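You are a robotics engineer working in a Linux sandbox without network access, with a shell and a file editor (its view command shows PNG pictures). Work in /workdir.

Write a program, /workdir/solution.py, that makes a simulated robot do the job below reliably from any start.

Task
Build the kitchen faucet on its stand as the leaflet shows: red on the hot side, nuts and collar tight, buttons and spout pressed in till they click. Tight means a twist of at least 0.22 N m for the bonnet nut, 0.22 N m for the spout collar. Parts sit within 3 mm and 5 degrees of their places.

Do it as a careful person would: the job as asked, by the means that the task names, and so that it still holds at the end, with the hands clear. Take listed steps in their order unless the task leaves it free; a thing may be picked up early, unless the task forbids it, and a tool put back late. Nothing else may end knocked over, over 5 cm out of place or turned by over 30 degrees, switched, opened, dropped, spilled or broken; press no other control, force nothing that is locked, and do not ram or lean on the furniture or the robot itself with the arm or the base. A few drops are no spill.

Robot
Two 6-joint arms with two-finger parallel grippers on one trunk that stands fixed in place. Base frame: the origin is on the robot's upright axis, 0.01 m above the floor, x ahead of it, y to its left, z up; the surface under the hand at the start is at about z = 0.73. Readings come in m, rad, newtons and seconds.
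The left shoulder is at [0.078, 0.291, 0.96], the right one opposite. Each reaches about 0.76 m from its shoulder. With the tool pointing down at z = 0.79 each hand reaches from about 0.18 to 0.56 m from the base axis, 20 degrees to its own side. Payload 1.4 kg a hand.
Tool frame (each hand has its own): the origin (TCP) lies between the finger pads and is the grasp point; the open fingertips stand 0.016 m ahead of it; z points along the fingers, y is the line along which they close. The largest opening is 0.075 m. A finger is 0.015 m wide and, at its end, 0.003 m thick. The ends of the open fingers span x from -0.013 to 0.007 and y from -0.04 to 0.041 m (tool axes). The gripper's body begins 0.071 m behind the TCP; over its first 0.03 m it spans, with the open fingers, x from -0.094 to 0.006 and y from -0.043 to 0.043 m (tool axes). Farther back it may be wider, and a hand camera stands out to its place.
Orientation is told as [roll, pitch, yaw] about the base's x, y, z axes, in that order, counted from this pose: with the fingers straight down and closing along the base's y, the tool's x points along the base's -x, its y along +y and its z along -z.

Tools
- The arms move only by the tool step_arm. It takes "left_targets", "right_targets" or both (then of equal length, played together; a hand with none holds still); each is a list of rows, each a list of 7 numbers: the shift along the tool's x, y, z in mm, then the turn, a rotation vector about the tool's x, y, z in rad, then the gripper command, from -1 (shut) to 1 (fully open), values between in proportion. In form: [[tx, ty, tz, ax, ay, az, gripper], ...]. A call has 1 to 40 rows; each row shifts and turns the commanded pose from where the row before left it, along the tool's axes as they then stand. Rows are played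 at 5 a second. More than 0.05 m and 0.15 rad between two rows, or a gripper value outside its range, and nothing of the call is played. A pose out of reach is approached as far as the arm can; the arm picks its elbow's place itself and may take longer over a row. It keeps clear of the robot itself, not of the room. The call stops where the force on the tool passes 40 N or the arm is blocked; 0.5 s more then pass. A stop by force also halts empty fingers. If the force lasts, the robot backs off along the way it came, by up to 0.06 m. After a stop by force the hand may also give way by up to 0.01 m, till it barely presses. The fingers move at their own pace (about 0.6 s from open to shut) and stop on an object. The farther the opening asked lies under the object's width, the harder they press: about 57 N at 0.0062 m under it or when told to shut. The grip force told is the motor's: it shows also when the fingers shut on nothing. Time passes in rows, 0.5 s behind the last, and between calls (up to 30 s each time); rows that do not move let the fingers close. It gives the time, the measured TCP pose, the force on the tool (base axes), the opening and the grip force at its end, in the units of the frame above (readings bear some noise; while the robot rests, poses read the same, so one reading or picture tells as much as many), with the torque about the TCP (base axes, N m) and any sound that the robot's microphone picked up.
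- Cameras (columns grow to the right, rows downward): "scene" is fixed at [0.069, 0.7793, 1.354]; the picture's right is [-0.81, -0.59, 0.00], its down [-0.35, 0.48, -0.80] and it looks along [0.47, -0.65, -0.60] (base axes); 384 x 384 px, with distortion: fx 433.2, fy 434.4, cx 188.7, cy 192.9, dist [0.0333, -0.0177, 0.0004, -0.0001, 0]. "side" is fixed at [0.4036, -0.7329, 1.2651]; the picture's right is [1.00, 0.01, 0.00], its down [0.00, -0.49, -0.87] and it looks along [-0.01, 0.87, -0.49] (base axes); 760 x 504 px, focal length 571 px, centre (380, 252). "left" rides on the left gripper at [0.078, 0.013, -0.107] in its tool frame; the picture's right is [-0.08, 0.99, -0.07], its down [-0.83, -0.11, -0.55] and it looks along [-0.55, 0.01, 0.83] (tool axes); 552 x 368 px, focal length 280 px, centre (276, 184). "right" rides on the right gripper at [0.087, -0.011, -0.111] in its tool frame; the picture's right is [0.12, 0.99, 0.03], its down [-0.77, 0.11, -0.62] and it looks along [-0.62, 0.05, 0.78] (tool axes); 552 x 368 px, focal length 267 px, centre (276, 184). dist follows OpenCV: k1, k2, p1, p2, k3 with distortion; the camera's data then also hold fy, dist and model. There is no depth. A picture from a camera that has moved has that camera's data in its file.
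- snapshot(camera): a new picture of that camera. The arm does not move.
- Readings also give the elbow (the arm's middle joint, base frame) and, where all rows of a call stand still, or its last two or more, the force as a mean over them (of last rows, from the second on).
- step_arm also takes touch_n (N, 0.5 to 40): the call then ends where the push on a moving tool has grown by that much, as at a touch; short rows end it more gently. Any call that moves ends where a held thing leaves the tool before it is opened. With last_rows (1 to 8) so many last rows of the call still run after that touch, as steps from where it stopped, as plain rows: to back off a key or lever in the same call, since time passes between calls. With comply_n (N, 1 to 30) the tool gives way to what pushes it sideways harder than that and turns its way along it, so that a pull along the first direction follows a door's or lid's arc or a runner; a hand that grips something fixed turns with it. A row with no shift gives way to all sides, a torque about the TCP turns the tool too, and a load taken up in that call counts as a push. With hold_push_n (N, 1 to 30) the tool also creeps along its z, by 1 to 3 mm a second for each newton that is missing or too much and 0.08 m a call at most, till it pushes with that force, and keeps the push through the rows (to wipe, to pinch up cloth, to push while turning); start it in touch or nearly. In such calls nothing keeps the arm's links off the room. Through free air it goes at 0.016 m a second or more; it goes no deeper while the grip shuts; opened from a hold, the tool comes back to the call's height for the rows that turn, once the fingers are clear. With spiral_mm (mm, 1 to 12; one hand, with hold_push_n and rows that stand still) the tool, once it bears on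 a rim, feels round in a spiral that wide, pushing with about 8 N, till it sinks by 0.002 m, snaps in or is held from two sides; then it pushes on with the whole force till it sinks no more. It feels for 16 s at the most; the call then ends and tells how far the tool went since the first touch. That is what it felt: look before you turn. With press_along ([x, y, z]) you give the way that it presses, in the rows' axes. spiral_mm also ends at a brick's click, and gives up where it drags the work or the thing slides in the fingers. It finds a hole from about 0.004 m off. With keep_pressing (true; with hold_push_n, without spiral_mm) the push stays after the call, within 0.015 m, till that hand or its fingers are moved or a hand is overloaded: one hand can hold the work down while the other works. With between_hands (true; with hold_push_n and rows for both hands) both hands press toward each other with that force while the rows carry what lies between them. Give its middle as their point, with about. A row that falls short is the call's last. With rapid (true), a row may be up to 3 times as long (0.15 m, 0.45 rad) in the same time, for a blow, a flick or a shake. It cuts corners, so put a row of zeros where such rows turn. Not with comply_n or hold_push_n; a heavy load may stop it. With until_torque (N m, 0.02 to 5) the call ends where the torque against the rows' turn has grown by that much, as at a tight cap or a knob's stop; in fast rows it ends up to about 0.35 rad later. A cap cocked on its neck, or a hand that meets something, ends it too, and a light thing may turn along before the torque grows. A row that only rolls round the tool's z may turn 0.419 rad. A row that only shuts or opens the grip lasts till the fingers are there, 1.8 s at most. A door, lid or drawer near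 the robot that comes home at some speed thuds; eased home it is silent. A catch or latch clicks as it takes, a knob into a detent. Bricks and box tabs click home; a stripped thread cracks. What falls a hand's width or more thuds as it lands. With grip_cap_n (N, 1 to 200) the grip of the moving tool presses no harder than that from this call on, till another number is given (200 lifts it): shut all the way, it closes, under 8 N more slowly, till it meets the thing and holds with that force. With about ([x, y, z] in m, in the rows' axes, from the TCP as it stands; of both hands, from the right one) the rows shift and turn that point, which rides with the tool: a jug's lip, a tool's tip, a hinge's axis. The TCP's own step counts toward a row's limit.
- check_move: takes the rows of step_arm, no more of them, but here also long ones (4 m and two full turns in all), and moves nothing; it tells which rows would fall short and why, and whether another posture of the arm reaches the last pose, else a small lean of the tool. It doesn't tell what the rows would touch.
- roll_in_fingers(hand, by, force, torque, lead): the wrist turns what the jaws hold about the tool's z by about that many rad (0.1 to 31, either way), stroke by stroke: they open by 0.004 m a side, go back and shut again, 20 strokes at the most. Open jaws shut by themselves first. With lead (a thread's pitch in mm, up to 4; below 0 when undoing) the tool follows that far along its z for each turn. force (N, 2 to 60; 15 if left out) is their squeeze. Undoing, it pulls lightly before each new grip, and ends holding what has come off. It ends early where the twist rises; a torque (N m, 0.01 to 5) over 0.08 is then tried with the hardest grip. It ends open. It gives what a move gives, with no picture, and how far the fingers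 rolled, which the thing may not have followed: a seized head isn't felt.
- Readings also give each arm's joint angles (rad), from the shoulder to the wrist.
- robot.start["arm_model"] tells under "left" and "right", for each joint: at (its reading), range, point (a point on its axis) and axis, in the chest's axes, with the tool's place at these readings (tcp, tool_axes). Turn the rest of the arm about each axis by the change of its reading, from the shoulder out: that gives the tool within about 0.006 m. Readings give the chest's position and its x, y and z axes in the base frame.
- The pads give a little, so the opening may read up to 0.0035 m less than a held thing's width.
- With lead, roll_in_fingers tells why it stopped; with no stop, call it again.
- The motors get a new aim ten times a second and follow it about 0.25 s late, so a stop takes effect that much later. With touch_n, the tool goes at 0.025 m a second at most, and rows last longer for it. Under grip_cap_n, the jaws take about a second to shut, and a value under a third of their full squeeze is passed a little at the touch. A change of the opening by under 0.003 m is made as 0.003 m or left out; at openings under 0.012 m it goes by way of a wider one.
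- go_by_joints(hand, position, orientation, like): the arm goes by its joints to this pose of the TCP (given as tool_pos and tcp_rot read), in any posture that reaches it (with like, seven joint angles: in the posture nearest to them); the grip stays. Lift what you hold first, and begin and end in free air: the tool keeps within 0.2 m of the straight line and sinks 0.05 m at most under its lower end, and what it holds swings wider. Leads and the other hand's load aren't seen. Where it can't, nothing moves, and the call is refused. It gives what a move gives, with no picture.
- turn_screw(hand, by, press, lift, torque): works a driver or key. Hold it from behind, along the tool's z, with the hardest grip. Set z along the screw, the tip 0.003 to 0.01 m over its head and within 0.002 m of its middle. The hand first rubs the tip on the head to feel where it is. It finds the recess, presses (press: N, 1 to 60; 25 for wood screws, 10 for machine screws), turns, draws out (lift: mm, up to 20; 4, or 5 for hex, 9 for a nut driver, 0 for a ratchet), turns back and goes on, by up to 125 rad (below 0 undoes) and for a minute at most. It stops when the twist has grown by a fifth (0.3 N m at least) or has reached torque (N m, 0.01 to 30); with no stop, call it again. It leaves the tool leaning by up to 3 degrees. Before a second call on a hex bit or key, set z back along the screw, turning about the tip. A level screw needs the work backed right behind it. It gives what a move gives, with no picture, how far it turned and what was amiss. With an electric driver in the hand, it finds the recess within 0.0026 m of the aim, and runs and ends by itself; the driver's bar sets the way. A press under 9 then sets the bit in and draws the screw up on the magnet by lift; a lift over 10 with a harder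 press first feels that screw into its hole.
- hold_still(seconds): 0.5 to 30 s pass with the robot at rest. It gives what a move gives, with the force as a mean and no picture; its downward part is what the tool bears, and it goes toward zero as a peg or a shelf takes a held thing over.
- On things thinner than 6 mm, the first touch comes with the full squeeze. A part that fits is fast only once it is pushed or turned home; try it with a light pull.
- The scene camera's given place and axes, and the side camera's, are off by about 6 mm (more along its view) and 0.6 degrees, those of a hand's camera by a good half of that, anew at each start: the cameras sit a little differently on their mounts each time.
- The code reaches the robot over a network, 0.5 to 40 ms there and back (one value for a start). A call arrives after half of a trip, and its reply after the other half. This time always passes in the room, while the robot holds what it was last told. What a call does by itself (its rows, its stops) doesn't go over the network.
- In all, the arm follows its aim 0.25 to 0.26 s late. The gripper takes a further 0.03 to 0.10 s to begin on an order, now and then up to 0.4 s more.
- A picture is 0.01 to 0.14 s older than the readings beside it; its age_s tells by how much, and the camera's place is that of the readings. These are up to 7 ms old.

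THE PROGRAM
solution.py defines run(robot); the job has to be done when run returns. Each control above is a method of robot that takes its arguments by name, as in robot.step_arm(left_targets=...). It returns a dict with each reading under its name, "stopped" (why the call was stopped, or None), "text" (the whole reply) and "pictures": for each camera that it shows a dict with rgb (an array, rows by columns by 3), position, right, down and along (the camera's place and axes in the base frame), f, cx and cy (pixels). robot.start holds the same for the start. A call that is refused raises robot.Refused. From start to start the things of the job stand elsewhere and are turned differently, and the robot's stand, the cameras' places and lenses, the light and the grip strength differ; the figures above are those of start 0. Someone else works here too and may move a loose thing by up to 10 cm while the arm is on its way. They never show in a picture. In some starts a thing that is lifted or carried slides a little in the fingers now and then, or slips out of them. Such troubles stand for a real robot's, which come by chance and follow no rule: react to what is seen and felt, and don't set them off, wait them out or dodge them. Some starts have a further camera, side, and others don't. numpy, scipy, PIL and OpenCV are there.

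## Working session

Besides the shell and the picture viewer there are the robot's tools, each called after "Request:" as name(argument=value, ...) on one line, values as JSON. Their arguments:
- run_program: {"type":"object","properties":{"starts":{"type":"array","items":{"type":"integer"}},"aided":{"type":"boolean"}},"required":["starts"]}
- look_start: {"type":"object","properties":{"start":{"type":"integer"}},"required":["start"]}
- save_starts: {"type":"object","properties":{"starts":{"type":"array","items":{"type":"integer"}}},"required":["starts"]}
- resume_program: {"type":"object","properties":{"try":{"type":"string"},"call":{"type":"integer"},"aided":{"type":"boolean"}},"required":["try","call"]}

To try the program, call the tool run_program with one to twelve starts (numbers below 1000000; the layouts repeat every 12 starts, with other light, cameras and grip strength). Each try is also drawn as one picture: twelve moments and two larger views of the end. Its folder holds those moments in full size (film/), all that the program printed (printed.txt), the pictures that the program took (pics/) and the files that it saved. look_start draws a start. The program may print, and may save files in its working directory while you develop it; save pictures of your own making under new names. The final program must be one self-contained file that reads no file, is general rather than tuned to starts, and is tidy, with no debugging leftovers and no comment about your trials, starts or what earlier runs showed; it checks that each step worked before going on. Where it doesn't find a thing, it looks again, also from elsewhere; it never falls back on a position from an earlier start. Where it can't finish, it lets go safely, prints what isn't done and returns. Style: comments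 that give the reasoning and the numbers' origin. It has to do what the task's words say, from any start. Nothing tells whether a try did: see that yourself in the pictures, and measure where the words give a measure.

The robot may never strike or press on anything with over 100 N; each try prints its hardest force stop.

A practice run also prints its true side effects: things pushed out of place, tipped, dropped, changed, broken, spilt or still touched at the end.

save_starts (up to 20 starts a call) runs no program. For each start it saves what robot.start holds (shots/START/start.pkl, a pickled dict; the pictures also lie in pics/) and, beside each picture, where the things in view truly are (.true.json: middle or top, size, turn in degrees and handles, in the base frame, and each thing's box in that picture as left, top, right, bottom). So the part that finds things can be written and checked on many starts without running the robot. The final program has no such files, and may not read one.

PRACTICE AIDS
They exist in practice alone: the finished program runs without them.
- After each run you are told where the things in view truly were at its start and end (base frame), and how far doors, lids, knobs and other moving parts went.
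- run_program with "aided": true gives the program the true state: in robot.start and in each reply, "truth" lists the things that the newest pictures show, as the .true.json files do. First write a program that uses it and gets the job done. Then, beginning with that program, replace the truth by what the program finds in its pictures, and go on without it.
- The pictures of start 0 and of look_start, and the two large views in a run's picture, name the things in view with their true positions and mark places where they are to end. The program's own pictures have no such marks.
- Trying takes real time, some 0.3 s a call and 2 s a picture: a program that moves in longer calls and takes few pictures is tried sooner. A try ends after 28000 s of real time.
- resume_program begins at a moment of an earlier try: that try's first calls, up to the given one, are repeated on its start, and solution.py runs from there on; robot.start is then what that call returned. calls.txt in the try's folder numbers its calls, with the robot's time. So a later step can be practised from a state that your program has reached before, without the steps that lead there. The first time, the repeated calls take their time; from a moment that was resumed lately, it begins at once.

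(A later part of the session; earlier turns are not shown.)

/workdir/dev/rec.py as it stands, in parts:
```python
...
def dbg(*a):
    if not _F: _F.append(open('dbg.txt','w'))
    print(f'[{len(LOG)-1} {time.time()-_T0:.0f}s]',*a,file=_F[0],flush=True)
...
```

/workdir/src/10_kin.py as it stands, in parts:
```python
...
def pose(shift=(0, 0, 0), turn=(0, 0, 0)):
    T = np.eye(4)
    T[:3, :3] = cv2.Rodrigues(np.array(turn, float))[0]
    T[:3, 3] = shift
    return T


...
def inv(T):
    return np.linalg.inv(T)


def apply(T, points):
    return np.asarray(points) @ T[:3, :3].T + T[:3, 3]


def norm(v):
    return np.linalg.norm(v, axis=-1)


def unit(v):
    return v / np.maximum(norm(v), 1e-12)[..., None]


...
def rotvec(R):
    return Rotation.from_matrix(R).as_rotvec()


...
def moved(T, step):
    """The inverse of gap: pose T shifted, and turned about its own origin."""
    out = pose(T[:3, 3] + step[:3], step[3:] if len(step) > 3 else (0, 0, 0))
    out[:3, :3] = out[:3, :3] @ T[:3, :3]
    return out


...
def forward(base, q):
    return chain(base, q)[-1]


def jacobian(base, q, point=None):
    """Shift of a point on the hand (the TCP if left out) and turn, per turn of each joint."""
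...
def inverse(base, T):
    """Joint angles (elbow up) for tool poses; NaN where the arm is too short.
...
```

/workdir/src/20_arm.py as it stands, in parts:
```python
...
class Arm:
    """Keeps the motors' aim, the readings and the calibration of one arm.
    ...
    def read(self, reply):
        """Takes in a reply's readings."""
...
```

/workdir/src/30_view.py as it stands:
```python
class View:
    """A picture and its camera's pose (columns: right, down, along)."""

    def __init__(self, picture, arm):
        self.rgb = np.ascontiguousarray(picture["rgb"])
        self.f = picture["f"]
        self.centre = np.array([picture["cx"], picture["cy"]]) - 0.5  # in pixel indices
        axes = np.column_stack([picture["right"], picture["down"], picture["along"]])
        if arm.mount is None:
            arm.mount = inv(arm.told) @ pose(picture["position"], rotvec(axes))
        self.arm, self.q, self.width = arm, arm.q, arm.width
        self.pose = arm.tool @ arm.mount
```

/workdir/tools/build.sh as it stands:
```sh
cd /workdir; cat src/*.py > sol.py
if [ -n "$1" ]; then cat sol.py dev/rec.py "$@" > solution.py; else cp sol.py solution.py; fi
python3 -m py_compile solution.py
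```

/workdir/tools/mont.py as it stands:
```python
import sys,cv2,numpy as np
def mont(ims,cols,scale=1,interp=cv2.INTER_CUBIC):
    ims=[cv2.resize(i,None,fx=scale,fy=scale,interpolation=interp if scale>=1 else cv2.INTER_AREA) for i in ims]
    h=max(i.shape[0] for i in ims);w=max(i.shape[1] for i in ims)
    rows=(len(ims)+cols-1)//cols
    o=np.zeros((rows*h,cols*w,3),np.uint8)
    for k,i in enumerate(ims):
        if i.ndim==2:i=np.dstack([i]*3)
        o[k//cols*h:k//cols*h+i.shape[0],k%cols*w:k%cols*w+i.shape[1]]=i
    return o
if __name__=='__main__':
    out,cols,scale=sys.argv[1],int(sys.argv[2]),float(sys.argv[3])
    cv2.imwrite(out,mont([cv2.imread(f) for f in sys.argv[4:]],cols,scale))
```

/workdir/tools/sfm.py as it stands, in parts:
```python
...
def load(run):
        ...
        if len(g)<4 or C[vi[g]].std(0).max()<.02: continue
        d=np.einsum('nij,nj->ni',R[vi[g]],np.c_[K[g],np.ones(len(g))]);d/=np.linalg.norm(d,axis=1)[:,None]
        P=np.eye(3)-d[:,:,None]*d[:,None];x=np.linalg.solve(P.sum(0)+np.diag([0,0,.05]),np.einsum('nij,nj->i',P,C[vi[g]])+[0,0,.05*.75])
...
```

Request:
run_program(starts=[0], aided=true)

```text
start 0: the program ran to its end; ended at 217 s after 163 calls; force stops 1, the hardest at 42 N; side effects: none; picture: runs/007_start0/film.png
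truly, at the start (base frame, m): deck plate middle [0.591, 0.14, 0.748], turned -79.0 degrees; hot cartridge middle [0.318, 0.411, 0.761], turned 73.0 degrees; trim bell middle [0.548, -0.078, 0.747], turned -118.0 degrees; faucet lever middle [0.342, 0.079, 0.738], turned 149.0 degrees; cold cartridge middle [0.525, 0.473, 0.761], turned -48.0 degrees; trim bell middle [0.397, -0.263, 0.747], turned 13.0 degrees; faucet lever middle [0.37, -0.053, 0.738], turned 108.0 degrees; bonnet nut middle [0.229, 0.372, 0.739], turned -168.0 degrees; hot button middle [0.532, 0.294, 0.736], turned -15.0 degrees; bonnet nut middle [0.386, 0.131, 0.739], turned -21.0 degrees; cold button middle [0.486, 0.432, 0.736], turned -110.0 degrees; spout collar middle [0.408, 0.36, 0.743], turned -81.0 degrees; gooseneck spout middle [0.637, -0.205, 0.821], turned -173.0 degrees
truly, at the end (base frame, m): deck plate middle [0.591, 0.14, 0.748], turned -79.0 degrees; hot cartridge middle [0.318, 0.411, 0.761], turned 73.0 degrees; trim bell middle [0.548, -0.078, 0.747], turned -118.0 degrees; faucet lever middle [0.342, 0.079, 0.738], turned 149.0 degrees; cold cartridge middle [0.525, 0.473, 0.761], turned -48.0 degrees; trim bell middle [0.397, -0.263, 0.747], turned 13.0 degrees; faucet lever middle [0.37, -0.053, 0.738], turned 108.0 degrees; bonnet nut middle [0.229, 0.372, 0.739], turned -168.0 degrees; hot button middle [0.532, 0.294, 0.736], turned -15.0 degrees; bonnet nut middle [0.386, 0.131, 0.739], turned -21.0 degrees; cold button middle [0.486, 0.432, 0.736], turned -110.0 degrees; spout collar middle [0.408, 0.36, 0.743], turned -81.0 degrees; gooseneck spout middle [0.637, -0.205, 0.821], turned -173.0 degrees; leaflet middle [0.789, 0.292, 0.859], turned -74.0 degrees
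```

```bash
cd /workdir; cat $(ls -d runs/* | tail -1)/dbg.txt | cut -c1-260
```

```text
[4 6s] hc [ 1.471   4.928   1.8309 11.8169 -7.6413 21.9817]
[6 8s] hc [ 0.332   2.0743 -1.3102  2.7376 -2.8373 -3.726 ]
[8 10s] hc [  1.2441  -2.4967  -1.8737 -11.2122  -3.0867   5.3756]
[10 12s] hc [-1.7964  1.0182 -0.1997  3.8346 16.2168 12.5732]
[12 14s] hc [-0.6681  0.8842 -2.7211 13.1906  1.8891  8.3   ]
[14 16s] hc [-2.6781  0.0141  1.1548 -8.4635  3.8956 12.2152]
[17 19s] col [ -1.5987   0.2355  -0.2694  -2.627   14.328  -11.506 ]
[19 21s] col [ 0.3027  1.1197 -0.501  -0.255   1.4572 -8.595 ]
[21 23s] col [ -1.7775  -0.7752  -2.2817 -10.4704   0.6939  15.2579]
[23 25s] col [-3.0339  1.685  -1.9155  6.3436 17.7179  9.6313]
[25 27s] col [-0.3816  0.5006 -1.4263  8.5048 -5.8117 13.6516]
[27 29s] col [-2.9421 -0.2515 -1.2064 -8.0069 10.1833 12.902 ]
[30 33s] cb [-3.1628  1.5487 -5.7538 -8.5536 15.6194 -5.885 ]
[32 35s] cb [  1.0038   0.6908   5.4123   4.8853 -14.3471 -11.9513]
[34 37s] cb [-0.2811  0.1934 -0.4148 -6.9638 -7.5376 10.9027]
[36 39s] cb [-1.52    0.149  -4.8872  7.391  17.7964 12.1113]
[38 41s] cb [  2.5112   2.7091  -0.0738   9.9132 -10.3445  15.6346]
[40 43s] cb [-1.3944 -0.1129 -2.9821 -6.4423 11.874  10.6126]
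[43 47s] nut [-1.0367  0.6904 -3.3731  5.1048 10.2907 -6.0252]
[45 50s] nut [ 1.4079 -0.9593 -1.5228 -0.124   0.229  -9.5279]
[47 52s] nut [  0.4183  -1.5819  -2.0435 -10.0145   3.5156   8.1415]
[49 53s] nut [-1.4735  1.44   -1.7233 15.7064  7.7927 11.935 ]
[51 56s] nut [  2.4914  -0.7847  -0.9687   0.8289 -13.0469  14.5149]
[53 58s] nut [-1.0139 -1.2656 -2.3186  0.9024 10.5096 10.1375]
[56 61s] lever [-0.2714  0.4846 -3.6053  4.5405  9.8203 -9.9449]
[58 63s] lever [ 2.9701  0.8614 -0.7443  0.8356 -2.0513 -5.1305]
[60 65s] lever [  0.6621  -1.5585  -1.3296 -10.7927   3.038   13.7922]
[62 67s] lever [-3.2697  1.7983 -3.2502 16.4781  8.6807  7.7849]
[64 69s] lever [  2.5424  -0.3591  -0.5281  -0.9919 -13.5923  15.5533]
[66 70s] lever [-0.8337  2.5002 -1.0658  2.5982 12.486  10.576 ]
[70 77s] lever [  5.6705  -3.7015   0.4062 -15.2459  -6.3793 -27.982 ]
[72 79s] lever [  2.8586  -0.5047  -2.6298  -2.1443  -0.4444 -14.8517]
[74 81s] lever [  2.0714  -0.9      1.3266  -4.5771 -19.066   12.3434]
[76 82s] lever [-2.2646 -1.7758 -2.9252  0.7617 18.5136  7.1019]
[78 84s] lever [ 0.711   2.5719 -0.6823 12.4173 -7.8584 16.2402]
[80 86s] lever [  0.45     0.4927  -1.8241 -12.0223  -1.057   15.1836]
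[83 90s] bell [ -0.6165  -0.5005  -1.8109  -5.3958   9.4642 -10.9515]
[85 92s] bell [  1.4403  -1.4981  -0.8584  -2.266   -3.8643 -14.055 ]
[87 94s] bell [  1.8844  -1.8246  -0.7563 -14.5168  -5.8887  11.3364]
[89 96s] bell [-0.0186  0.4849 -0.4051  9.6563 15.2164 13.8555]
[91 98s] bell [  3.3202  -0.7672  -0.5495   6.7485 -11.015   10.6944]
[93 100s] bell [ -1.9754  -1.5348  -0.7218 -11.47     7.2627  13.8136]
[96 104s] spout [ -0.2151  -2.6473  -4.9652 -18.9312   3.5833 -11.0799]
[98 106s] spout [ 1.0878  0.3449  1.4659  6.1126 -9.4167 18.6258]
[100 108s] spout [ 0.3283  3.1979 -6.0628 13.5826 17.0883 22.3286]
[106 116s] hand [  4.4693  -1.7464  -4.7044  -6.7924 -12.6163 -16.8499]
[108 118s] hand [-0.014   0.9932 -5.2981  4.4453  3.8678 19.6515]
[112 123s] hand [  2.5295  -5.346    3.5674  10.5206 -14.07   -22.8839]
[114 125s] hand [ 0.6085  1.8441 -1.9747  4.1397  0.7356 21.0133]
[118 130s] hand [  4.5036  -3.3991   2.8724  10.7323 -13.5463 -23.001 ]
[120 131s] hand [ 1.081   0.1884 -4.5992  2.9734  5.6472 19.5382]
[124 136s] hand [  0.9665  -2.5389   2.8926  11.9365 -16.4987 -22.2956]
[126 138s] hand [ 1.1113  0.6773 -4.1809  6.1776  5.9563 19.8854]
[130 142s] hand [  3.7909  -5.3532   1.7611   2.032   -6.7351 -21.359 ]
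[132 144s] hand [ 1.2811  1.0369 -2.9434  7.931  -1.6257 20.2939]
[135 149s] arrive [  4.4467  -0.2204   0.2496  -2.7376 -16.172    0.7825]
[136 150s] settle [-3.5784 -0.0198 -1.339   0.8138 10.6187 -1.9064]
[137 150s] settle [ 3.1638  1.0978  0.4132 -1.5738 -9.494   3.3379]
[138 151s] settle [-5.3657  1.4247 -2.4017  1.2506 13.6399  1.8903]
[139 151s] settle [-0.2895 -0.2577 -0.1167 -0.4005  1.156  -1.3104]
[140 152s] settle [-0.2983 -0.3586 -0.1273 -0.3978  1.178  -1.6447]
[142 154s] 0 [ 0.6 -0.3  4.3] [0.04, 0.02, -0.01] [ 2. -3. -5.  1.  0.  0.] [0.3582 0.2591 0.7442]
[143 155s] 3 [-1.1  0.4  4.9] [0.02, -0.05, 0.01] [0.     7.5345 0.7374 1.7322 0.3536 0.022 ] [0.3587 0.2599 0.7445]
[144 156s] 6 [-0.7 -0.6  6.1] [0.01, 0.03, 0.01] [ 2.     18.0924  6.5091  1.6205 -1.2875  0.0389] [0.3586 0.2594 0.7447]
[145 157s] 10 [-1.1  0.8  7. ] [0.03, 0.01, -0.01] [ 2.     32.1598 14.2059  2.6954 -1.18    0.1614] [0.3591 0.2593 0.745 ]
[146 157s] 15 [ 0.   1.  12.4] [-0.02, 0.05, -0.01] [ 2.     48.8183 21.9241  4.5687 -0.7673  0.229 ] [0.3584 0.2594 0.7448]
[147 158s] 20 [-1.1  0.2 16.1] [-0.02, 0.04, 0.01] [ 2.     66.2687 31.41    5.4671 -0.3353  0.3144] [0.3589 0.2593 0.7452]
[148 159s] 25 [-0.6 -0.6 22.5] [0.01, 0.07, 0.01] [ 0.     83.9939 41.2461  7.8866  0.1069  0.3614] [0.3596 0.2602 0.7456]
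[149 159s] 30 [-0.3  0.8 26.4] [0.02, 0.0, 0.0] [ 0.     99.8035 48.1985 10.8885  0.561   0.3918] [0.3584 0.2603 0.7449]
[150 160s] 35 [-0.5 -0.4 29.1] [-0.02, -0.02, 0.01] [  0.     107.8789  54.2341   7.9525   0.0306   0.5101] [0.3548 0.261  0.7421]
[151 161s] 40 [ 0.3  1.2 32.8] [-0.01, 0.0, -0.02] [  0.     121.6515  62.0756  -3.6819  -0.2368   1.0709] [0.3549 0.261  0.742 ]
[152 161s] 45 [-2.4 -0.6 38. ] [0.03, -0.02, -0.01] [ -2.     139.0186  70.2184  -5.0952   0.0603   3.244 ] [0.355  0.262  0.7422]
[153 162s]    >> step_arm stopped in row 2 (left hand): the force on the tool passed its limit at 42 N (the readings are from after the stop); the commanded pose is now the measured one ['stops so far: 1, the hardest at 42 N', 'stopped in row 2 (left hand): th
[153 162s] 50 [-0.3 -0.8  0.8] [0.03, 0.01, 0.0] [ -2.     170.3204  87.5816  -5.0486  -0.0652   3.4536] [0.3623 0.261  0.748 ]
[154 163s]    >> hold_still None ['stops so far: 1, the hardest at 42 N']
[154 163s] [-0.3  0.4  1.2] [0.3591 0.261  0.7451]
[155 163s]    >> step_arm None ['stops so far: 1, the hardest at 42 N']
[155 163s] [-1.  -0.2  0.1] [0.3448 0.2652 0.8156]
[156 164s]    >> go_by_joints None ['stops so far: 1, the hardest at 42 N']
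[156 164s] [0.36, 0.26, 0.86] 211.4 [0.3712 0.2586 0.861 ] [  6.4943  22.1254 -14.75    60.2172 -12.2037  -4.4943]
[157 164s]    >> step_arm None ['stops so far: 1, the hardest at 42 N']
[157 164s] [-3.5 -1.4 -0.4] [0.3598 0.2594 0.8619]
[158 165s]    >> go_by_joints None ['stops so far: 1, the hardest at 42 N']
[158 165s] [0.36, 0.26, 0.86] 213.0 [0.3598 0.2594 0.8619] [  6.4943  18.1254 -14.75    13.2172  -9.2037  -4.4943]
[159 165s]    >> step_arm None ['stops so far: 1, the hardest at 42 N']
[159 165s] [-3.7 -0.2  0. ] [0.3598 0.2594 0.8619]
[160 166s]    >> go_by_joints None ['stops so far: 1, the hardest at 42 N']
[160 166s] [0.38, 0.28, 0.86] 214.7 [0.3799 0.2795 0.8621] [  3.3691  20.3234 -18.6182  19.8875  -7.2037 -17.3691]
[161 167s]    >> step_arm None ['stops so far: 1, the hardest at 42 N']
[161 167s] [-4.9  0.1  0.2] [0.3784 0.2801 0.8617]
[162 167s]    >> go_by_joints None ['stops so far: 1, the hardest at 42 N']
[162 167s] [0.38, 0.28, 0.9] 216.4 [0.3817 0.28   0.8878] [  3.3691 -23.7936 -16.3012  36.6874  -9.2037  -8.3691]
[163 168s]    >> step_arm None ['stops so far: 1, the hardest at 42 N']
[163 168s] [ 0.  -0.2 -2. ] [0.3759 0.2803 0.8892]
```

```bash
cd /workdir
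cat > tools/dv.py <<'E'
import sys,pickle,glob;sys.path[:0]=['/workdir','/workdir/tools']
from sol import *
import sol
from mont import mont
np.set_printoptions(precision=2,suppress=True,linewidth=170)
def getlog(run):
    return pickle.load(open(glob.glob(f'/workdir/runs/{run}*/log.pkl')[0] if not glob.glob(f'/workdir/runs/{run}/log.pkl') else f'/workdir/runs/{run}/log.pkl','rb'))
def dec(p): return {**p,'rgb':cv2.imdecode(np.frombuffer(p['rgb'],np.uint8),1)}
def show(ims,cols,scale=1,name='a'): cv2.imwrite(f'/workdir/v/{name}.png',mont([i[...,::-1] if i.ndim==3 else i for i in ims],cols,scale))
E
python3 - <<'E'
import sys;sys.path.insert(0,'tools')
from dv import *
L=getlog('007');ims=[];hs=[];seen=set()
for n,kw,r,x in L:
    if 'tag' in x:
        im=dec(r['pictures'][x['side']])['rgb'][::-1,::-1]
        if x['tag'] in('hand','spout'): hs.append(im[60:,110:440]);continue
        if (x['tag'],x['side']) not in seen: seen.add((x['tag'],x['side']));continue
        if x['tag']=='lever' and x['side']=='right':continue
        ims.append(im[200:330,220:350] if x['side']=='left' else im[215:345,210:340])
show(ims,5,2.2);show(hs[:3]+hs[3:13:2]+hs[4:5],3,1.5,'b')
E
```

```text
(no output)
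```

View /workdir/v/a.png

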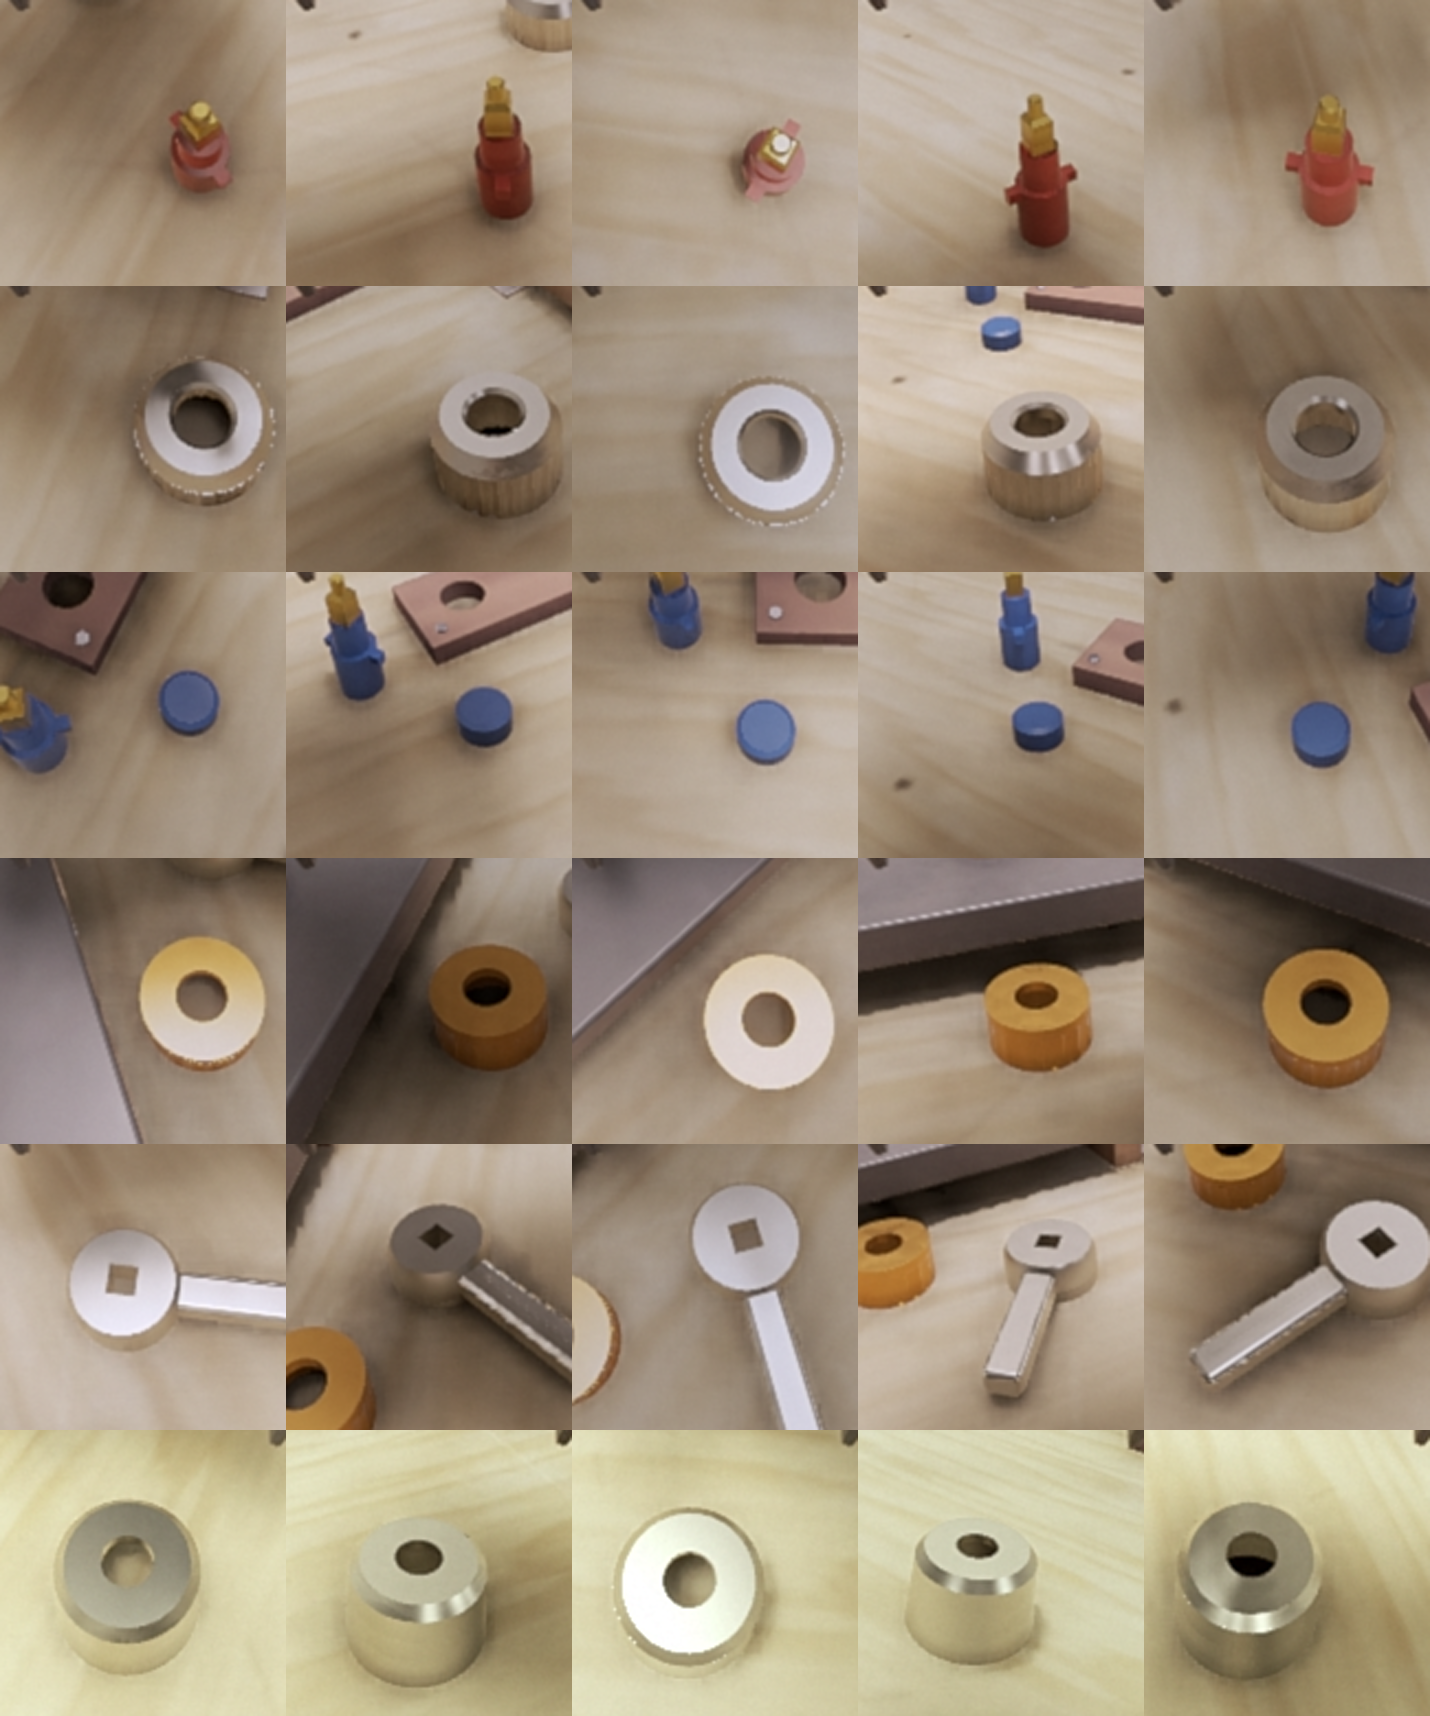

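View /workdir/v/b.png

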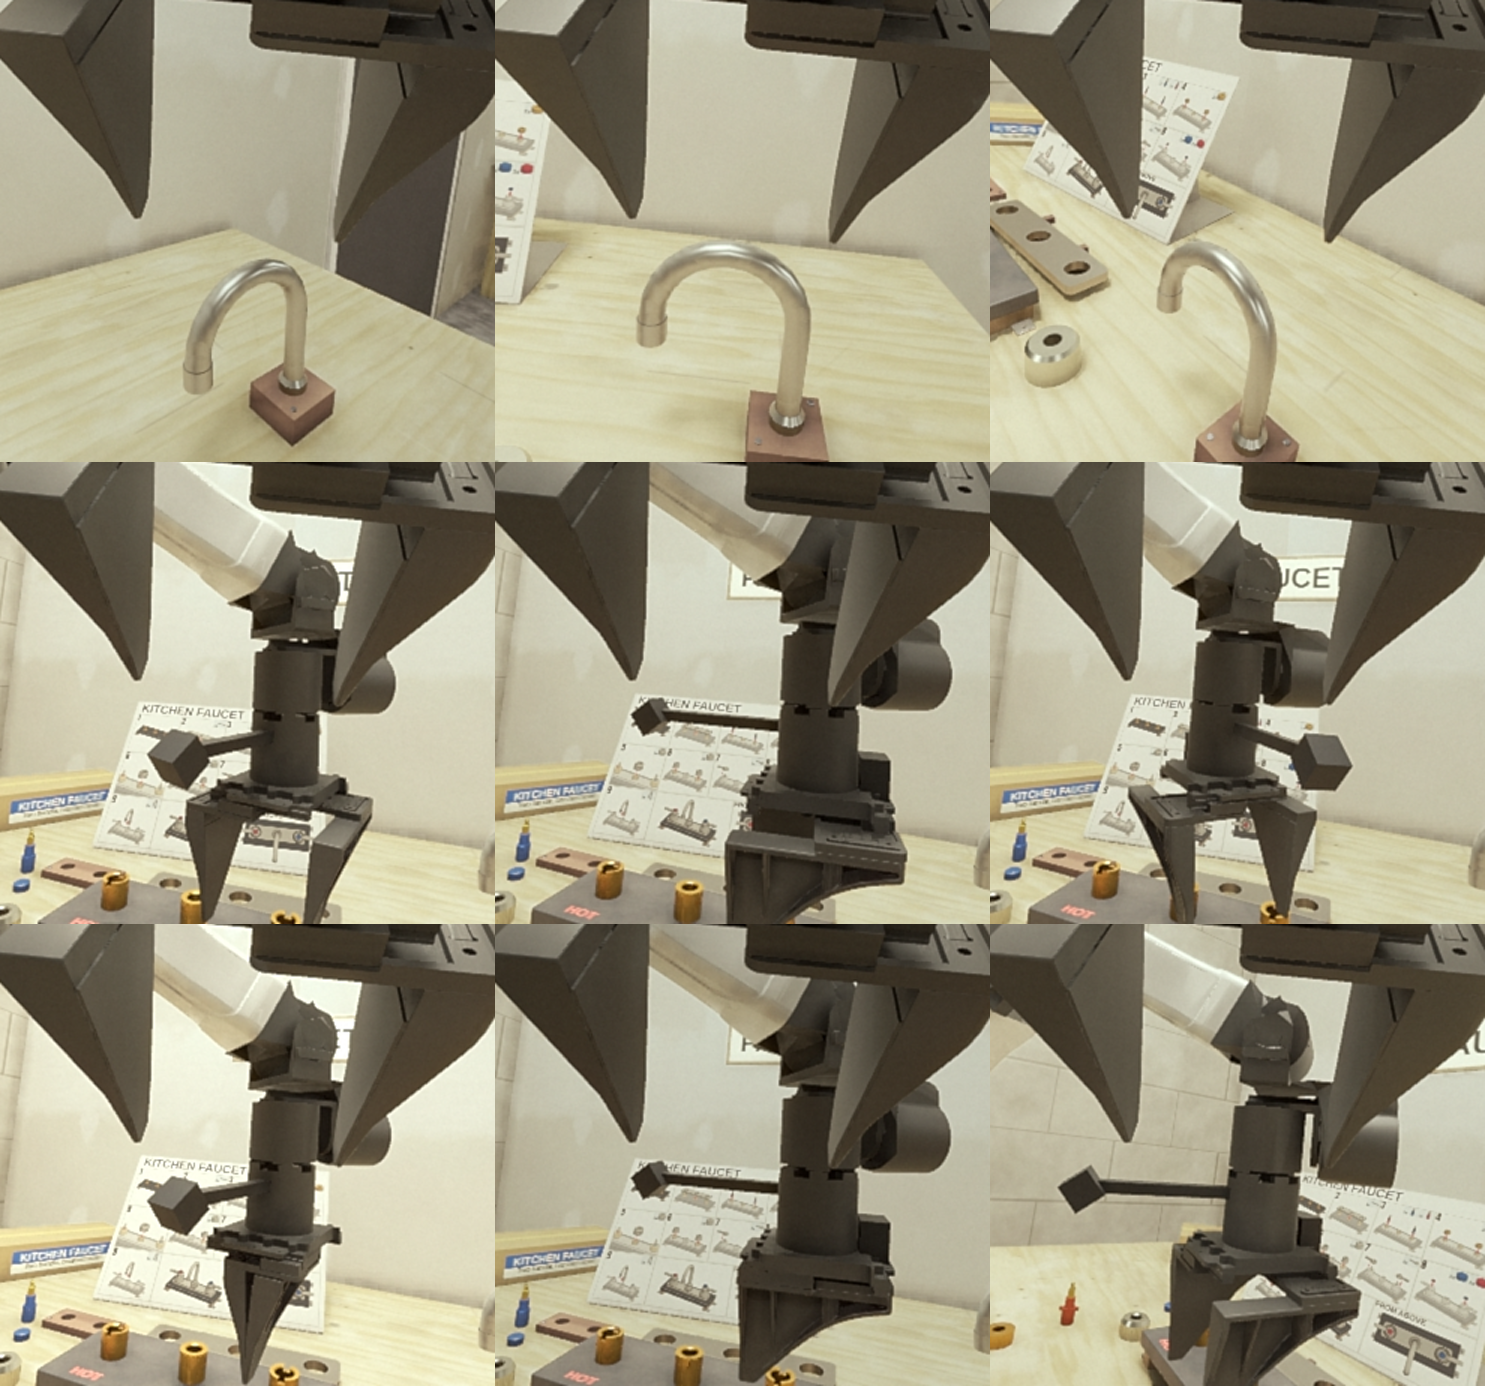

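```bash
cd /workdir
rm src/30_view.py
cat > src/30_shapes.py <<'E'
# ---------------------------------------------------------------------------------------------
# Shapes: convex solids (for sight lines and clearance) and edges (for fitting to pictures)
# ---------------------------------------------------------------------------------------------

class Solid:
    """The convex hull of some points, kept as planes."""

    def __init__(self, points):
        self.points = np.array(points, float)
        planes = ConvexHull(self.points).equations
        planes = planes[np.unique(planes.round(5), axis=0, return_index=True)[1]]
        self.normals, self.offsets = planes[:, :3].T, planes[:, 3]
        self.middle = self.points.mean(axis=0)
        self.radius = norm(self.points - self.middle).max()

    def distance(self, points):
        """Never more than the true distance; below zero inside."""
        return (points @ self.normals + self.offsets).max(axis=-1)

    def hides(self, points, eye, swell):
        """Which sight lines from the points to the eye cross the solid, grown by swell."""
        at_point = points @ self.normals + (self.offsets - swell)
        at_eye = eye @ self.normals + (self.offsets - swell)
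        with np.errstate(divide="ignore", invalid="ignore"):
            crossing = at_point / (at_point - at_eye)
        enters = np.where(at_point > at_eye, crossing, 0).max(axis=1)
        leaves = np.where(at_point < at_eye, crossing, 1).min(axis=1)
        return np.maximum(enters, 0) < np.minimum(leaves, 1)


class Shape:
    """A thing's build, given in mm in its own frame (z up from its underside).

    An edge sample is a point, the edge's direction there and a signed radius: with a radius
    it stands for the outline of a round side, which depends on where one looks from."""

    def __init__(self):
        self.solids, self.edges = [], np.zeros((0, 7))
        self.groups = []

    def add_edges(self, points, directions, radius=0.0):
        rows = np.zeros((len(points), 7))
        rows[:, :3], rows[:, 3:6], rows[:, 6] = points * MM, directions, radius * MM
        self.edges = np.vstack([self.edges, rows])
        self.groups.append(len(rows))
        return self

    def circle(self, r, z, x=0.0, y=0.0, arc=(0, 2 * np.pi)):
        count = int(r * (arc[1] - arc[0]) / 1.2) + 1
        a = arc[0] + (np.arange(count) + 0.5) / count * (arc[1] - arc[0])
        c, s = np.cos(a), np.sin(a)
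        return self.add_edges(np.c_[x + r * c, y + r * s, z + 0 * a], np.c_[-s, c, 0 * a])

    def line(self, a, b, radius=0.0, spacing=1.2):
        a, b = np.array(a, float), np.array(b, float)
        count = int(norm(b - a) / spacing)
        points = np.linspace(a, b, count + 1)[1:-1]
        for r in {radius, -radius}:
            self.add_edges(points, unit(b - a), r)
        return self

    def rectangle(self, x0, x1, y0, y1, z, spacing=1.2):
        corners = [(x0, y0, z), (x1, y0, z), (x1, y1, z), (x0, y1, z)]
        for i in range(4):
            self.line(corners[i - 1], corners[i], spacing=spacing)
        return self

    def box(self, x0, x1, y0, y1, z0, z1):
        self.solids.append(Solid([np.array([x, y, z]) * MM for x in (x0, x1)
                                  for y in (y0, y1) for z in (z0, z1)]))
        return self

    def turned(self, profile, x=0.0, y=0.0):
        """A solid of revolution from (radius, height) pairs."""
        a = np.arange(20) * np.pi / 10
        self.solids.append(Solid(np.vstack(
            [np.c_[x + r * np.cos(a), y + r * np.sin(a), z + 0 * a] for r, z in profile]) * MM))
        return self

    def drum(self, r, z0, z1, x=0.0, y=0.0):
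        """An upright cylinder with its outline and its top and bottom edges."""
        self.turned([(r, z0), (r, z1)], x, y).line((x, y, z0), (x, y, z1), r)
        return self.circle(r, z1, x, y).circle(r, z0, x, y)


def hand_solids(width):
    """The fingers, then the gripper's body, in the tool frame."""
    half = width / 2 / MM
    solids = []
    for side in (-1, 1):
        for piece in FINGER_PIECES:
            solids.append([(x, side * (half + y), z) for x, thick, z in piece for y in (0, thick)])
    solids.append([(x, side * max(43, half + 20), z) for x in (-94, -30) for side in (-1, 1)
                   for z in (-52, -80)])
    solids.append([(x, y, z) for x in (-94, 6) for y in (-43, 43) for z in (-66, -101)])
    return [np.array(points) * MM for points in solids]


FINGER_PIECES = [
    [(0, 3, 16), (-6, 3, 16), (10, 12, -15), (-24, 12, -15)],
    [(10, 12, -15), (-24, 12, -15), (10, 25, -58), (-60, 25, -45), (-94, 25, -58)],
]

E
cat > src/40_view.py <<'E'
# ---------------------------------------------------------------------------------------------
# Pictures, and the calibration of the arms from them
# ---------------------------------------------------------------------------------------------

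class View:
    """A hand camera's picture with the camera's pose (columns: right, down, along)."""

    def __init__(self, picture, arm):
        self.rgb = np.ascontiguousarray(picture["rgb"])
        self.f = picture["f"]
        self.centre = np.array([picture["cx"], picture["cy"]]) - 0.5  # in pixel indices
        if arm.mount is None:
            axes = np.column_stack([picture["right"], picture["down"], picture["along"]])
            arm.mount = inv(arm.told) @ pose(picture["position"], rotvec(axes))
        self.arm, self.q, self.width = arm, arm.q, arm.width
        self.pose = arm.tool @ arm.mount

    @property
    def eye(self):
        return self.pose[:3, 3]

    @property
    def tool(self):
        return self.pose @ inv(self.arm.mount)

    def project(self, points):
        local = (points - self.eye) @ self.pose[:3, :3]
        return local[..., :2] / np.maximum(local[..., 2:], 0.01) * self.f + self.centre

    def rays(self, pixels):
        """Sight lines in the camera's own axes."""
        return unit(np.c_[(pixels - self.centre) / self.f, np.ones(len(pixels))])

    @cached_property
    def free(self):
        """1 where the picture is not covered by the hand itself."""
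        free = np.ones(self.rgb.shape[:2], np.uint8)
        for points in hand_solids(self.width):
            outline = self.project(apply(self.tool, points)).round().astype(np.int32)
            cv2.fillConvexPoly(free, cv2.convexHull(outline), 0)
        return cv2.erode(free, np.ones((7, 7), np.uint8), borderValue=0)


def matched_rays(views):
    """Sight lines to the same spot from two views: (view, ray, other view, ray) arrays."""
    sift = cv2.SIFT_create(1200, contrastThreshold=0.008)
    found = []
    for view in views:
        keys, marks = sift.detectAndCompute(cv2.cvtColor(view.rgb, cv2.COLOR_RGB2GRAY), view.free)
        if len(keys) < 20:
            found.append(None)
            continue
        rays = view.rays(np.array([k.pt for k in keys]) - 0.25)  # SIFT reports 1/4 px too much
        down = rays @ view.pose[:3, :3].T
        spots = view.eye + down * ((0.75 - view.eye[2]) / np.minimum(down[:, 2:], -0.15))
        found.append((rays, np.sqrt(marks / marks.sum(axis=1, keepdims=True)),
                      spots[:, :2].astype(np.float32)))
    pairs = []
    for i, j in combinations([k for k in range(len(views)) if found[k]], 2):
        (ray_a, mark_a, spot_a), (ray_b, mark_b, spot_b) = found[i], found[j]
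        # Six degrees of error in both views part the two spots by less than 0.12 m.
        near = cdist(spot_a, spot_b) < 0.12
        if near.any(axis=1).sum() < 30:
            continue
        unlike = np.where(near, 1 - mark_a @ mark_b.T, 0.3)
        best = unlike.argmin(axis=1)
        first, second = np.partition(unlike, 1, axis=1)[:, :2].T
        mutual = unlike.argmin(axis=0)[best] == np.arange(len(best))
        a = np.flatnonzero(mutual & (first < 0.6 * second) & (first < 0.1))
        if len(a) < 14:
            continue
        A, B = ray_a[a], ray_b[best[a]]
        agree = cv2.findHomography(A[:, :2] / A[:, 2:], B[:, :2] / B[:, 2:], cv2.RANSAC, 0.03)[1]
        if agree is not None and agree.sum() >= 12:
            keep = np.flatnonzero(agree)[:: 1 + int(agree.sum()) // 120]
            pairs.append((np.full(len(keep), i), A[keep], np.full(len(keep), j), B[keep]))
    if not pairs:
        raise Trouble("the pictures of the table have nothing in common")
    return [np.concatenate(column) for column in zip(*pairs)]


def calibrate(arms, views):
    """Finds the joints' offsets and the cameras' mounts; returns the table's height.

    Sight lines to one spot have to meet, and most of them do so in the table's level plane.
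    Each view may also be off by the coarseness of the joint readings."""
    first, ray_a, second, ray_b = matched_rays(views)
    each_arm = np.r_[0.01, 0.02, 0.02, 0.05, 0.05, 0.05, [0.003] * 3, [0.006] * 3]
    each_view = np.array([1.5, 0.8, 0.8, 1.2, 1.2, 1.5]) * 1e-3
    spread = np.r_[0.02, np.tile(each_arm, len(arms)), np.tile(each_view, len(views))]
    columns = [np.r_[1 + 12 * arms.index(v.arm) + np.arange(12),
                     1 + 12 * len(arms) + 6 * k + np.arange(6)] for k, v in enumerate(views)]
    x = np.zeros(len(spread))

    def camera(view, p):
        q = view.q + p[:6] + p[12:]
        tool = forward(view.arm.base, q)
        T = tool @ moved(view.arm.mount, p[6:12])
        J = jacobian(view.arm.base, q, T[:3, 3])
        return T, np.hstack([J, np.kron(np.eye(2), tool[:3, :3]), J])

    def misses(eye_a, a, eye_b, b, height):
        """In pixels: by how much two lines miss each other, and meet off the table."""
        across = unit(np.cross(eye_b - eye_a, a + b))
        spot = eye_a + a * ((height - eye_a[:, 2:]) / np.minimum(a[:, 2:], -0.1))
        return 280 * np.c_[((a - b) * across).sum(axis=1),
                           (unit(spot - eye_b) * np.cross(across, b)).sum(axis=1)]

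    for allowed in np.r_[np.geomspace(25, 0.7, 14), [0.7] * 4]:
        poses, chains = zip(*[camera(v, x[c]) for v, c in zip(views, columns)])
        poses = np.array(poses)
        lines = [poses[first, :3, 3], np.einsum("nij,nj->ni", poses[first, :3, :3], ray_a),
                 poses[second, :3, 3], np.einsum("nij,nj->ni", poses[second, :3, :3], ray_b),
                 0.735 + x[0]]
        miss = misses(*lines)
        slopes = [misses(*lines[:4], lines[4] + 1e-6)]
        for k in range(4):
            for e in np.eye(3) * 1e-6:
                change = np.cross(e, lines[k]) if k % 2 else e
                slopes.append(misses(*lines[:k], lines[k] + change, *lines[k + 1:]))
        weight = 1 / (1 + np.c_[miss[:, 0] ** 2, (miss ** 2).sum(axis=1)] / (2 * allowed) ** 2)
        weight /= 1.5 * allowed
        slopes = (np.stack(slopes, axis=-1) - miss[..., None]) * 1e6 * weight[..., None]
        at = np.c_[0 * first, 1 + 6 * first[:, None] + np.arange(6),
                   1 + 6 * second[:, None] + np.arange(6)].repeat(2, axis=0)
        J = sparse.csr_matrix((slopes.ravel(), at.ravel(), np.arange(len(at) + 1) * 13),
                              shape=(len(at), 1 + 6 * len(views)))
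        link = np.zeros((J.shape[1], len(x)))
        link[0, 0] = 1
        for k, c in enumerate(columns):
            link[1 + 6 * k:7 + 6 * k, c] = chains[k]
        x -= np.linalg.solve(link.T @ ((J.T @ J) @ link) + np.diag(spread ** -2),
                             link.T @ (J.T @ (miss * weight).ravel()) + x / spread ** 2)
    good = np.abs(miss[:, 0]) < 1
    dbg('calib', len(good), good.sum(), (norm(miss) < 1).sum(), np.bincount(np.r_[first[good], second[good]]), (x[:25] * 1000).round(1), (x[25:].reshape(-1, 6).std(0) * 1000).round(1))
    for view, c in zip(views, columns):
        view.pose = camera(view, x[c])[0]
        view.q = view.q + x[c[:6]]
    for arm, p in zip(arms, x[1:].reshape(-1, 6)[:2 * len(arms)].reshape(-1, 12)):
        arm.offset, arm.mount = arm.offset + p[:6], moved(arm.mount, p[6:])
    return 0.735 + x[0]


E
cat > src/00_head.py <<'E'
"""Builds the kitchen faucet on its stand."""
from functools import cached_property
from itertools import combinations, product

import cv2
import numpy as np
from scipy import ndimage, sparse
from scipy.spatial import ConvexHull
from scipy.spatial.distance import cdist
from scipy.spatial.transform import Rotation

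MM = 0.001
UP = np.array([0.0, 0.0, 1.0])


class Trouble(Exception):
    """A step did not work; the text says what was seen or felt."""


E
cat >> tools/dv.py <<'E'
sol.dbg=print
class FakeRobot:
    def __init__(s,st): s.start=st
def loadviews(run,raw=True):
    "views with uncalibrated poses (raw) or as the program had them"
    L=getlog(run);rb=FakeRobot(L[0][2]);arms={h:Arm(rb,h) for h in('left','right')};V=[]
    for i,(n,kw,r,x) in enumerate(L):
        if 'time' in r:
            for a in arms.values(): a.read(r)
        if 'cp' in x:
            T=np.eye(4);T[:3,:3]=x['cR'];T[:3,3]=x['cp'];arms[x['h']].aim=inverse(arms[x['h']].base,T)
        if n=='snapshot' and kw['camera'] in arms:
            a=arms[kw['camera']]
            if 'aim' in x: a.aim=x['aim']
            if not raw: a.offset=x['offset'];a.mount=x['mount']
            v=View(dec(r['pictures'][a.side]),a);v.call=i;v.x=x;v.truth=r.get('truth');V.append(v)
    return L,list(arms.values()),V
E
bash tools/build.sh; cat > /tmp/c.py <<'E'
from dv import *
import time
for run in ('007','006_start0','006_start4'):
    L,arms,V=loadviews(run);t=time.time()
    if run!='007':V=[v for v in V if 'e' not in v.x][::2]
    z=calibrate(arms,V);print(z,time.time()-t)
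    pickle.dump((arms,V,z),open(f'/tmp/cal{run}.pkl','wb'))
E
export PYTHONPATH=/workdir/tools; python3 /tmp/c.py
```

```text
Traceback (most recent call last):
  File "/tmp/c.py", line 1, in <module>
    from dv import *
  File "/workdir/tools/dv.py", line 2, in <module>
    from sol import *
  File "/workdir/sol.py", line 5, in <module>
    import cv2
ModuleNotFoundError: No module named 'cv2'
```

```bash
cd /workdir; echo $PYTHONPATH; cat > py <<'E'
#!/bin/bash
PYTHONPATH=/workdir/tools:$PYTHONPATH OPENBLAS_NUM_THREADS=1 exec python3 "$@"
E
chmod +x py; ./py /tmp/c.py
```

```text
calib 9368 8056 2243 [327 215 486  74 387 121 459 136 512 105 603 105 345  46 561 227 503 116 455  15 185 131 625 229 417  81  26  86 390 117 177 137 383  78 259 167 443  19  29  40 142  11
  17 533  50 353 607 557 649 362 718 459 687 527 623] [ 21.6   4.5  12.   -4.3 -23.4  25.1 -16.2  -0.7   1.2  -1.7  -0.    5.   -0.4  14.    8.8 -26.8  -9.8 -23.8 -43.2   1.3  -0.2  -2.4   5.1  -5.1   0.7] [1.3 0.5 0.5 0.9 0.7 0.8]
0.7565966423573446 12.877838850021362
calib 31765 28563 6597 [1933 1590 1460 1259 2143  415 1715 1347 1182 1356 1360  408 1371 1430 1547  650  309  949  490 1567 1659 1053 1410 1661 2124 1957 1145 1765 1658 1450 1473 1604 1672
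 1634 1933 1723 2055 1599 1489 1581] [ 28.4  -1.7  14.6  -0.1 -26.1  24.6 -21.3   0.8   1.4  -1.   -0.1   2.9  -0.3   9.5  12.8  -6.2 -33.  -16.4 -39.7   3.   -1.1  -3.7   2.5  -8.5   1. ] [1.3 0.7 0.6 1.  1.2 1.6]
0.763361380521172 9.957371950149536
calib 21075 18434 3521 [1577 1108  974 1162  979  936  646  849  650  688 1048 1268  703  931  846 1118 1214  989  983 1068  654  789  558 1283  860 1193  905  872  850  910  613 1041  641
  891  644  903  885  639  807 1193] [29.8 -5.8 23.  -8.6 -1.2 -5.  10.7 -2.9  0.9  0.4 -0.4 -2.8 -0.6 -1.7 14.1  6.7 -2.3 -0.3 64.3  3.8  0.8  3.8 -4.9  1.9 -1.5] [1.1 0.9 0.7 1.1 2.1 1.4]
0.764798660331672 9.543827533721924
```

```bash
cd /workdir; sed -i 's/        weight \/= 1.5 \* allowed/        weight \/= 1.5 * allowed\n        weight[:, 1] *= PLANE/' src/40_view.py; sed -i 's/^    good = np.abs(miss\[:, 0\]) < 1/    good = np.abs(miss[:, 0]) < 1\n    global LINES; LINES=lines,good/' src/40_view.py; bash tools/build.sh;  cat > /tmp/c.py <<'E'
from dv import *
import time
sol.PLANE=0
for run in ('007','006_start0','006_start4'):
    L,arms,V=loadviews(run);t=time.time()
    if run!='007':V=[v for v in V if 'e' not in v.x][::2]
    z=calibrate(arms,V);print(z,time.time()-t)
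    (ea,a,eb,b,_),g=sol.LINES
    n=np.cross(np.cross(a,b),b);P=ea+a*(((eb-ea)*n).sum(1)/(a*n).sum(1))[:,None];g=g&(norm(a-b)>.2)
    print(np.histogram(P[g,2],np.arange(.72,.80,.002))[0])
    k=g&(abs(P[:,2]-.731)<.005);print(np.linalg.lstsq(np.c_[P[k,:2]-[.45,.1],np.ones(k.sum())],P[k,2])[0]*1000)
    pickle.dump((arms,V,z),open(f'/tmp/cal{run}.pkl','wb'))
E
./py /tmp/c.py | cut -c1-400
```

```text
calib 9368 8110 1880 [327 215 482  71 382 119 466 138 512 106 602 107 350  48 563 228 507 121 457  17 189 130 634 232 421  79  27  85 392 123 178 147 386  83 265 163 446  19  29  40 155  10
  16 536  50 352 605 563 650 364 722 461 698 527 625] [  0.    0.6   6.3   1.3 -27.6  25.3 -16.8   0.5   1.   -1.1  -0.4   2.   -0.2  12.1   3.2 -11.1 -23.3 -24.1 -38.7   1.9  -0.5  -2.7   3.   -9.    0.7] [1.1 0.4 0.4 0.8 0.6 0.6]
0.735 11.14763855934143
[ 46  91 176 100  57  36  34  23  54  76  86 100  62  53  71 153 108  82 107 139 232 128 148 300 204 176 212 148  29  57 116  47  21  47   8  12  39  24  22   7]
[  5.61  -0.29 729.31]
calib 31765 28578 3128 [1936 1592 1462 1258 2145  413 1716 1351 1183 1358 1357  407 1373 1429 1541  651  311  949  488 1571 1656 1058 1410 1660 2126 1955 1145 1769 1656 1454 1482 1607 1675
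 1636 1933 1722 2051 1599 1491 1580] [  0.   -2.5  10.6  -0.2 -27.3  25.6 -20.7   0.8   1.4  -0.6   0.2   2.7  -0.3  10.3  10.3  -6.3 -32.9 -20.6 -38.5   3.   -1.   -3.5   3.7  -8.9   1. ] [1.3 0.7 0.5 1.  0.9 1.3]
0.735 9.270528316497803
[ 101  143  126  101   89   63   93  183  246  223  300  127  142  155  352  393  223  304  315  638  301  397 1792  700  346  671  645  118  211  456  165  130  179
   61   74  163  204  113   66  209]
[ 11.24   1.11 729.75]
calib 21075 18498 1818 [1579 1107  974 1165  979  936  647  862  651  688 1058 1271  703  943  846 1132 1223  991  984 1073  652  791  559 1285  862 1193  912  873  854  917  612 1046  636
  889  661  903  893  640  807 1199] [  0.   -2.9   7.1  -3.2  -4.6  -9.7  13.5  -2.9   0.7   2.4   0.8  -4.8  -0.6   3.2   8.7  -1.3   6.  -16.5  66.8   2.4   1.1   3.4  -1.4   4.7  -1.6] [0.9 0.7 0.5 0.7 1.  1.2]
0.735 8.617395162582397
[  19   33   70   93  151   87   66   88  102   71  171  227  153  240   79  101  157  305  362  181  350  346  428  567 1044  549  424  342  508  426  520  114   76
  464  285   80   73   91   72   54]
[  6.41  -3.08 730.53]
```

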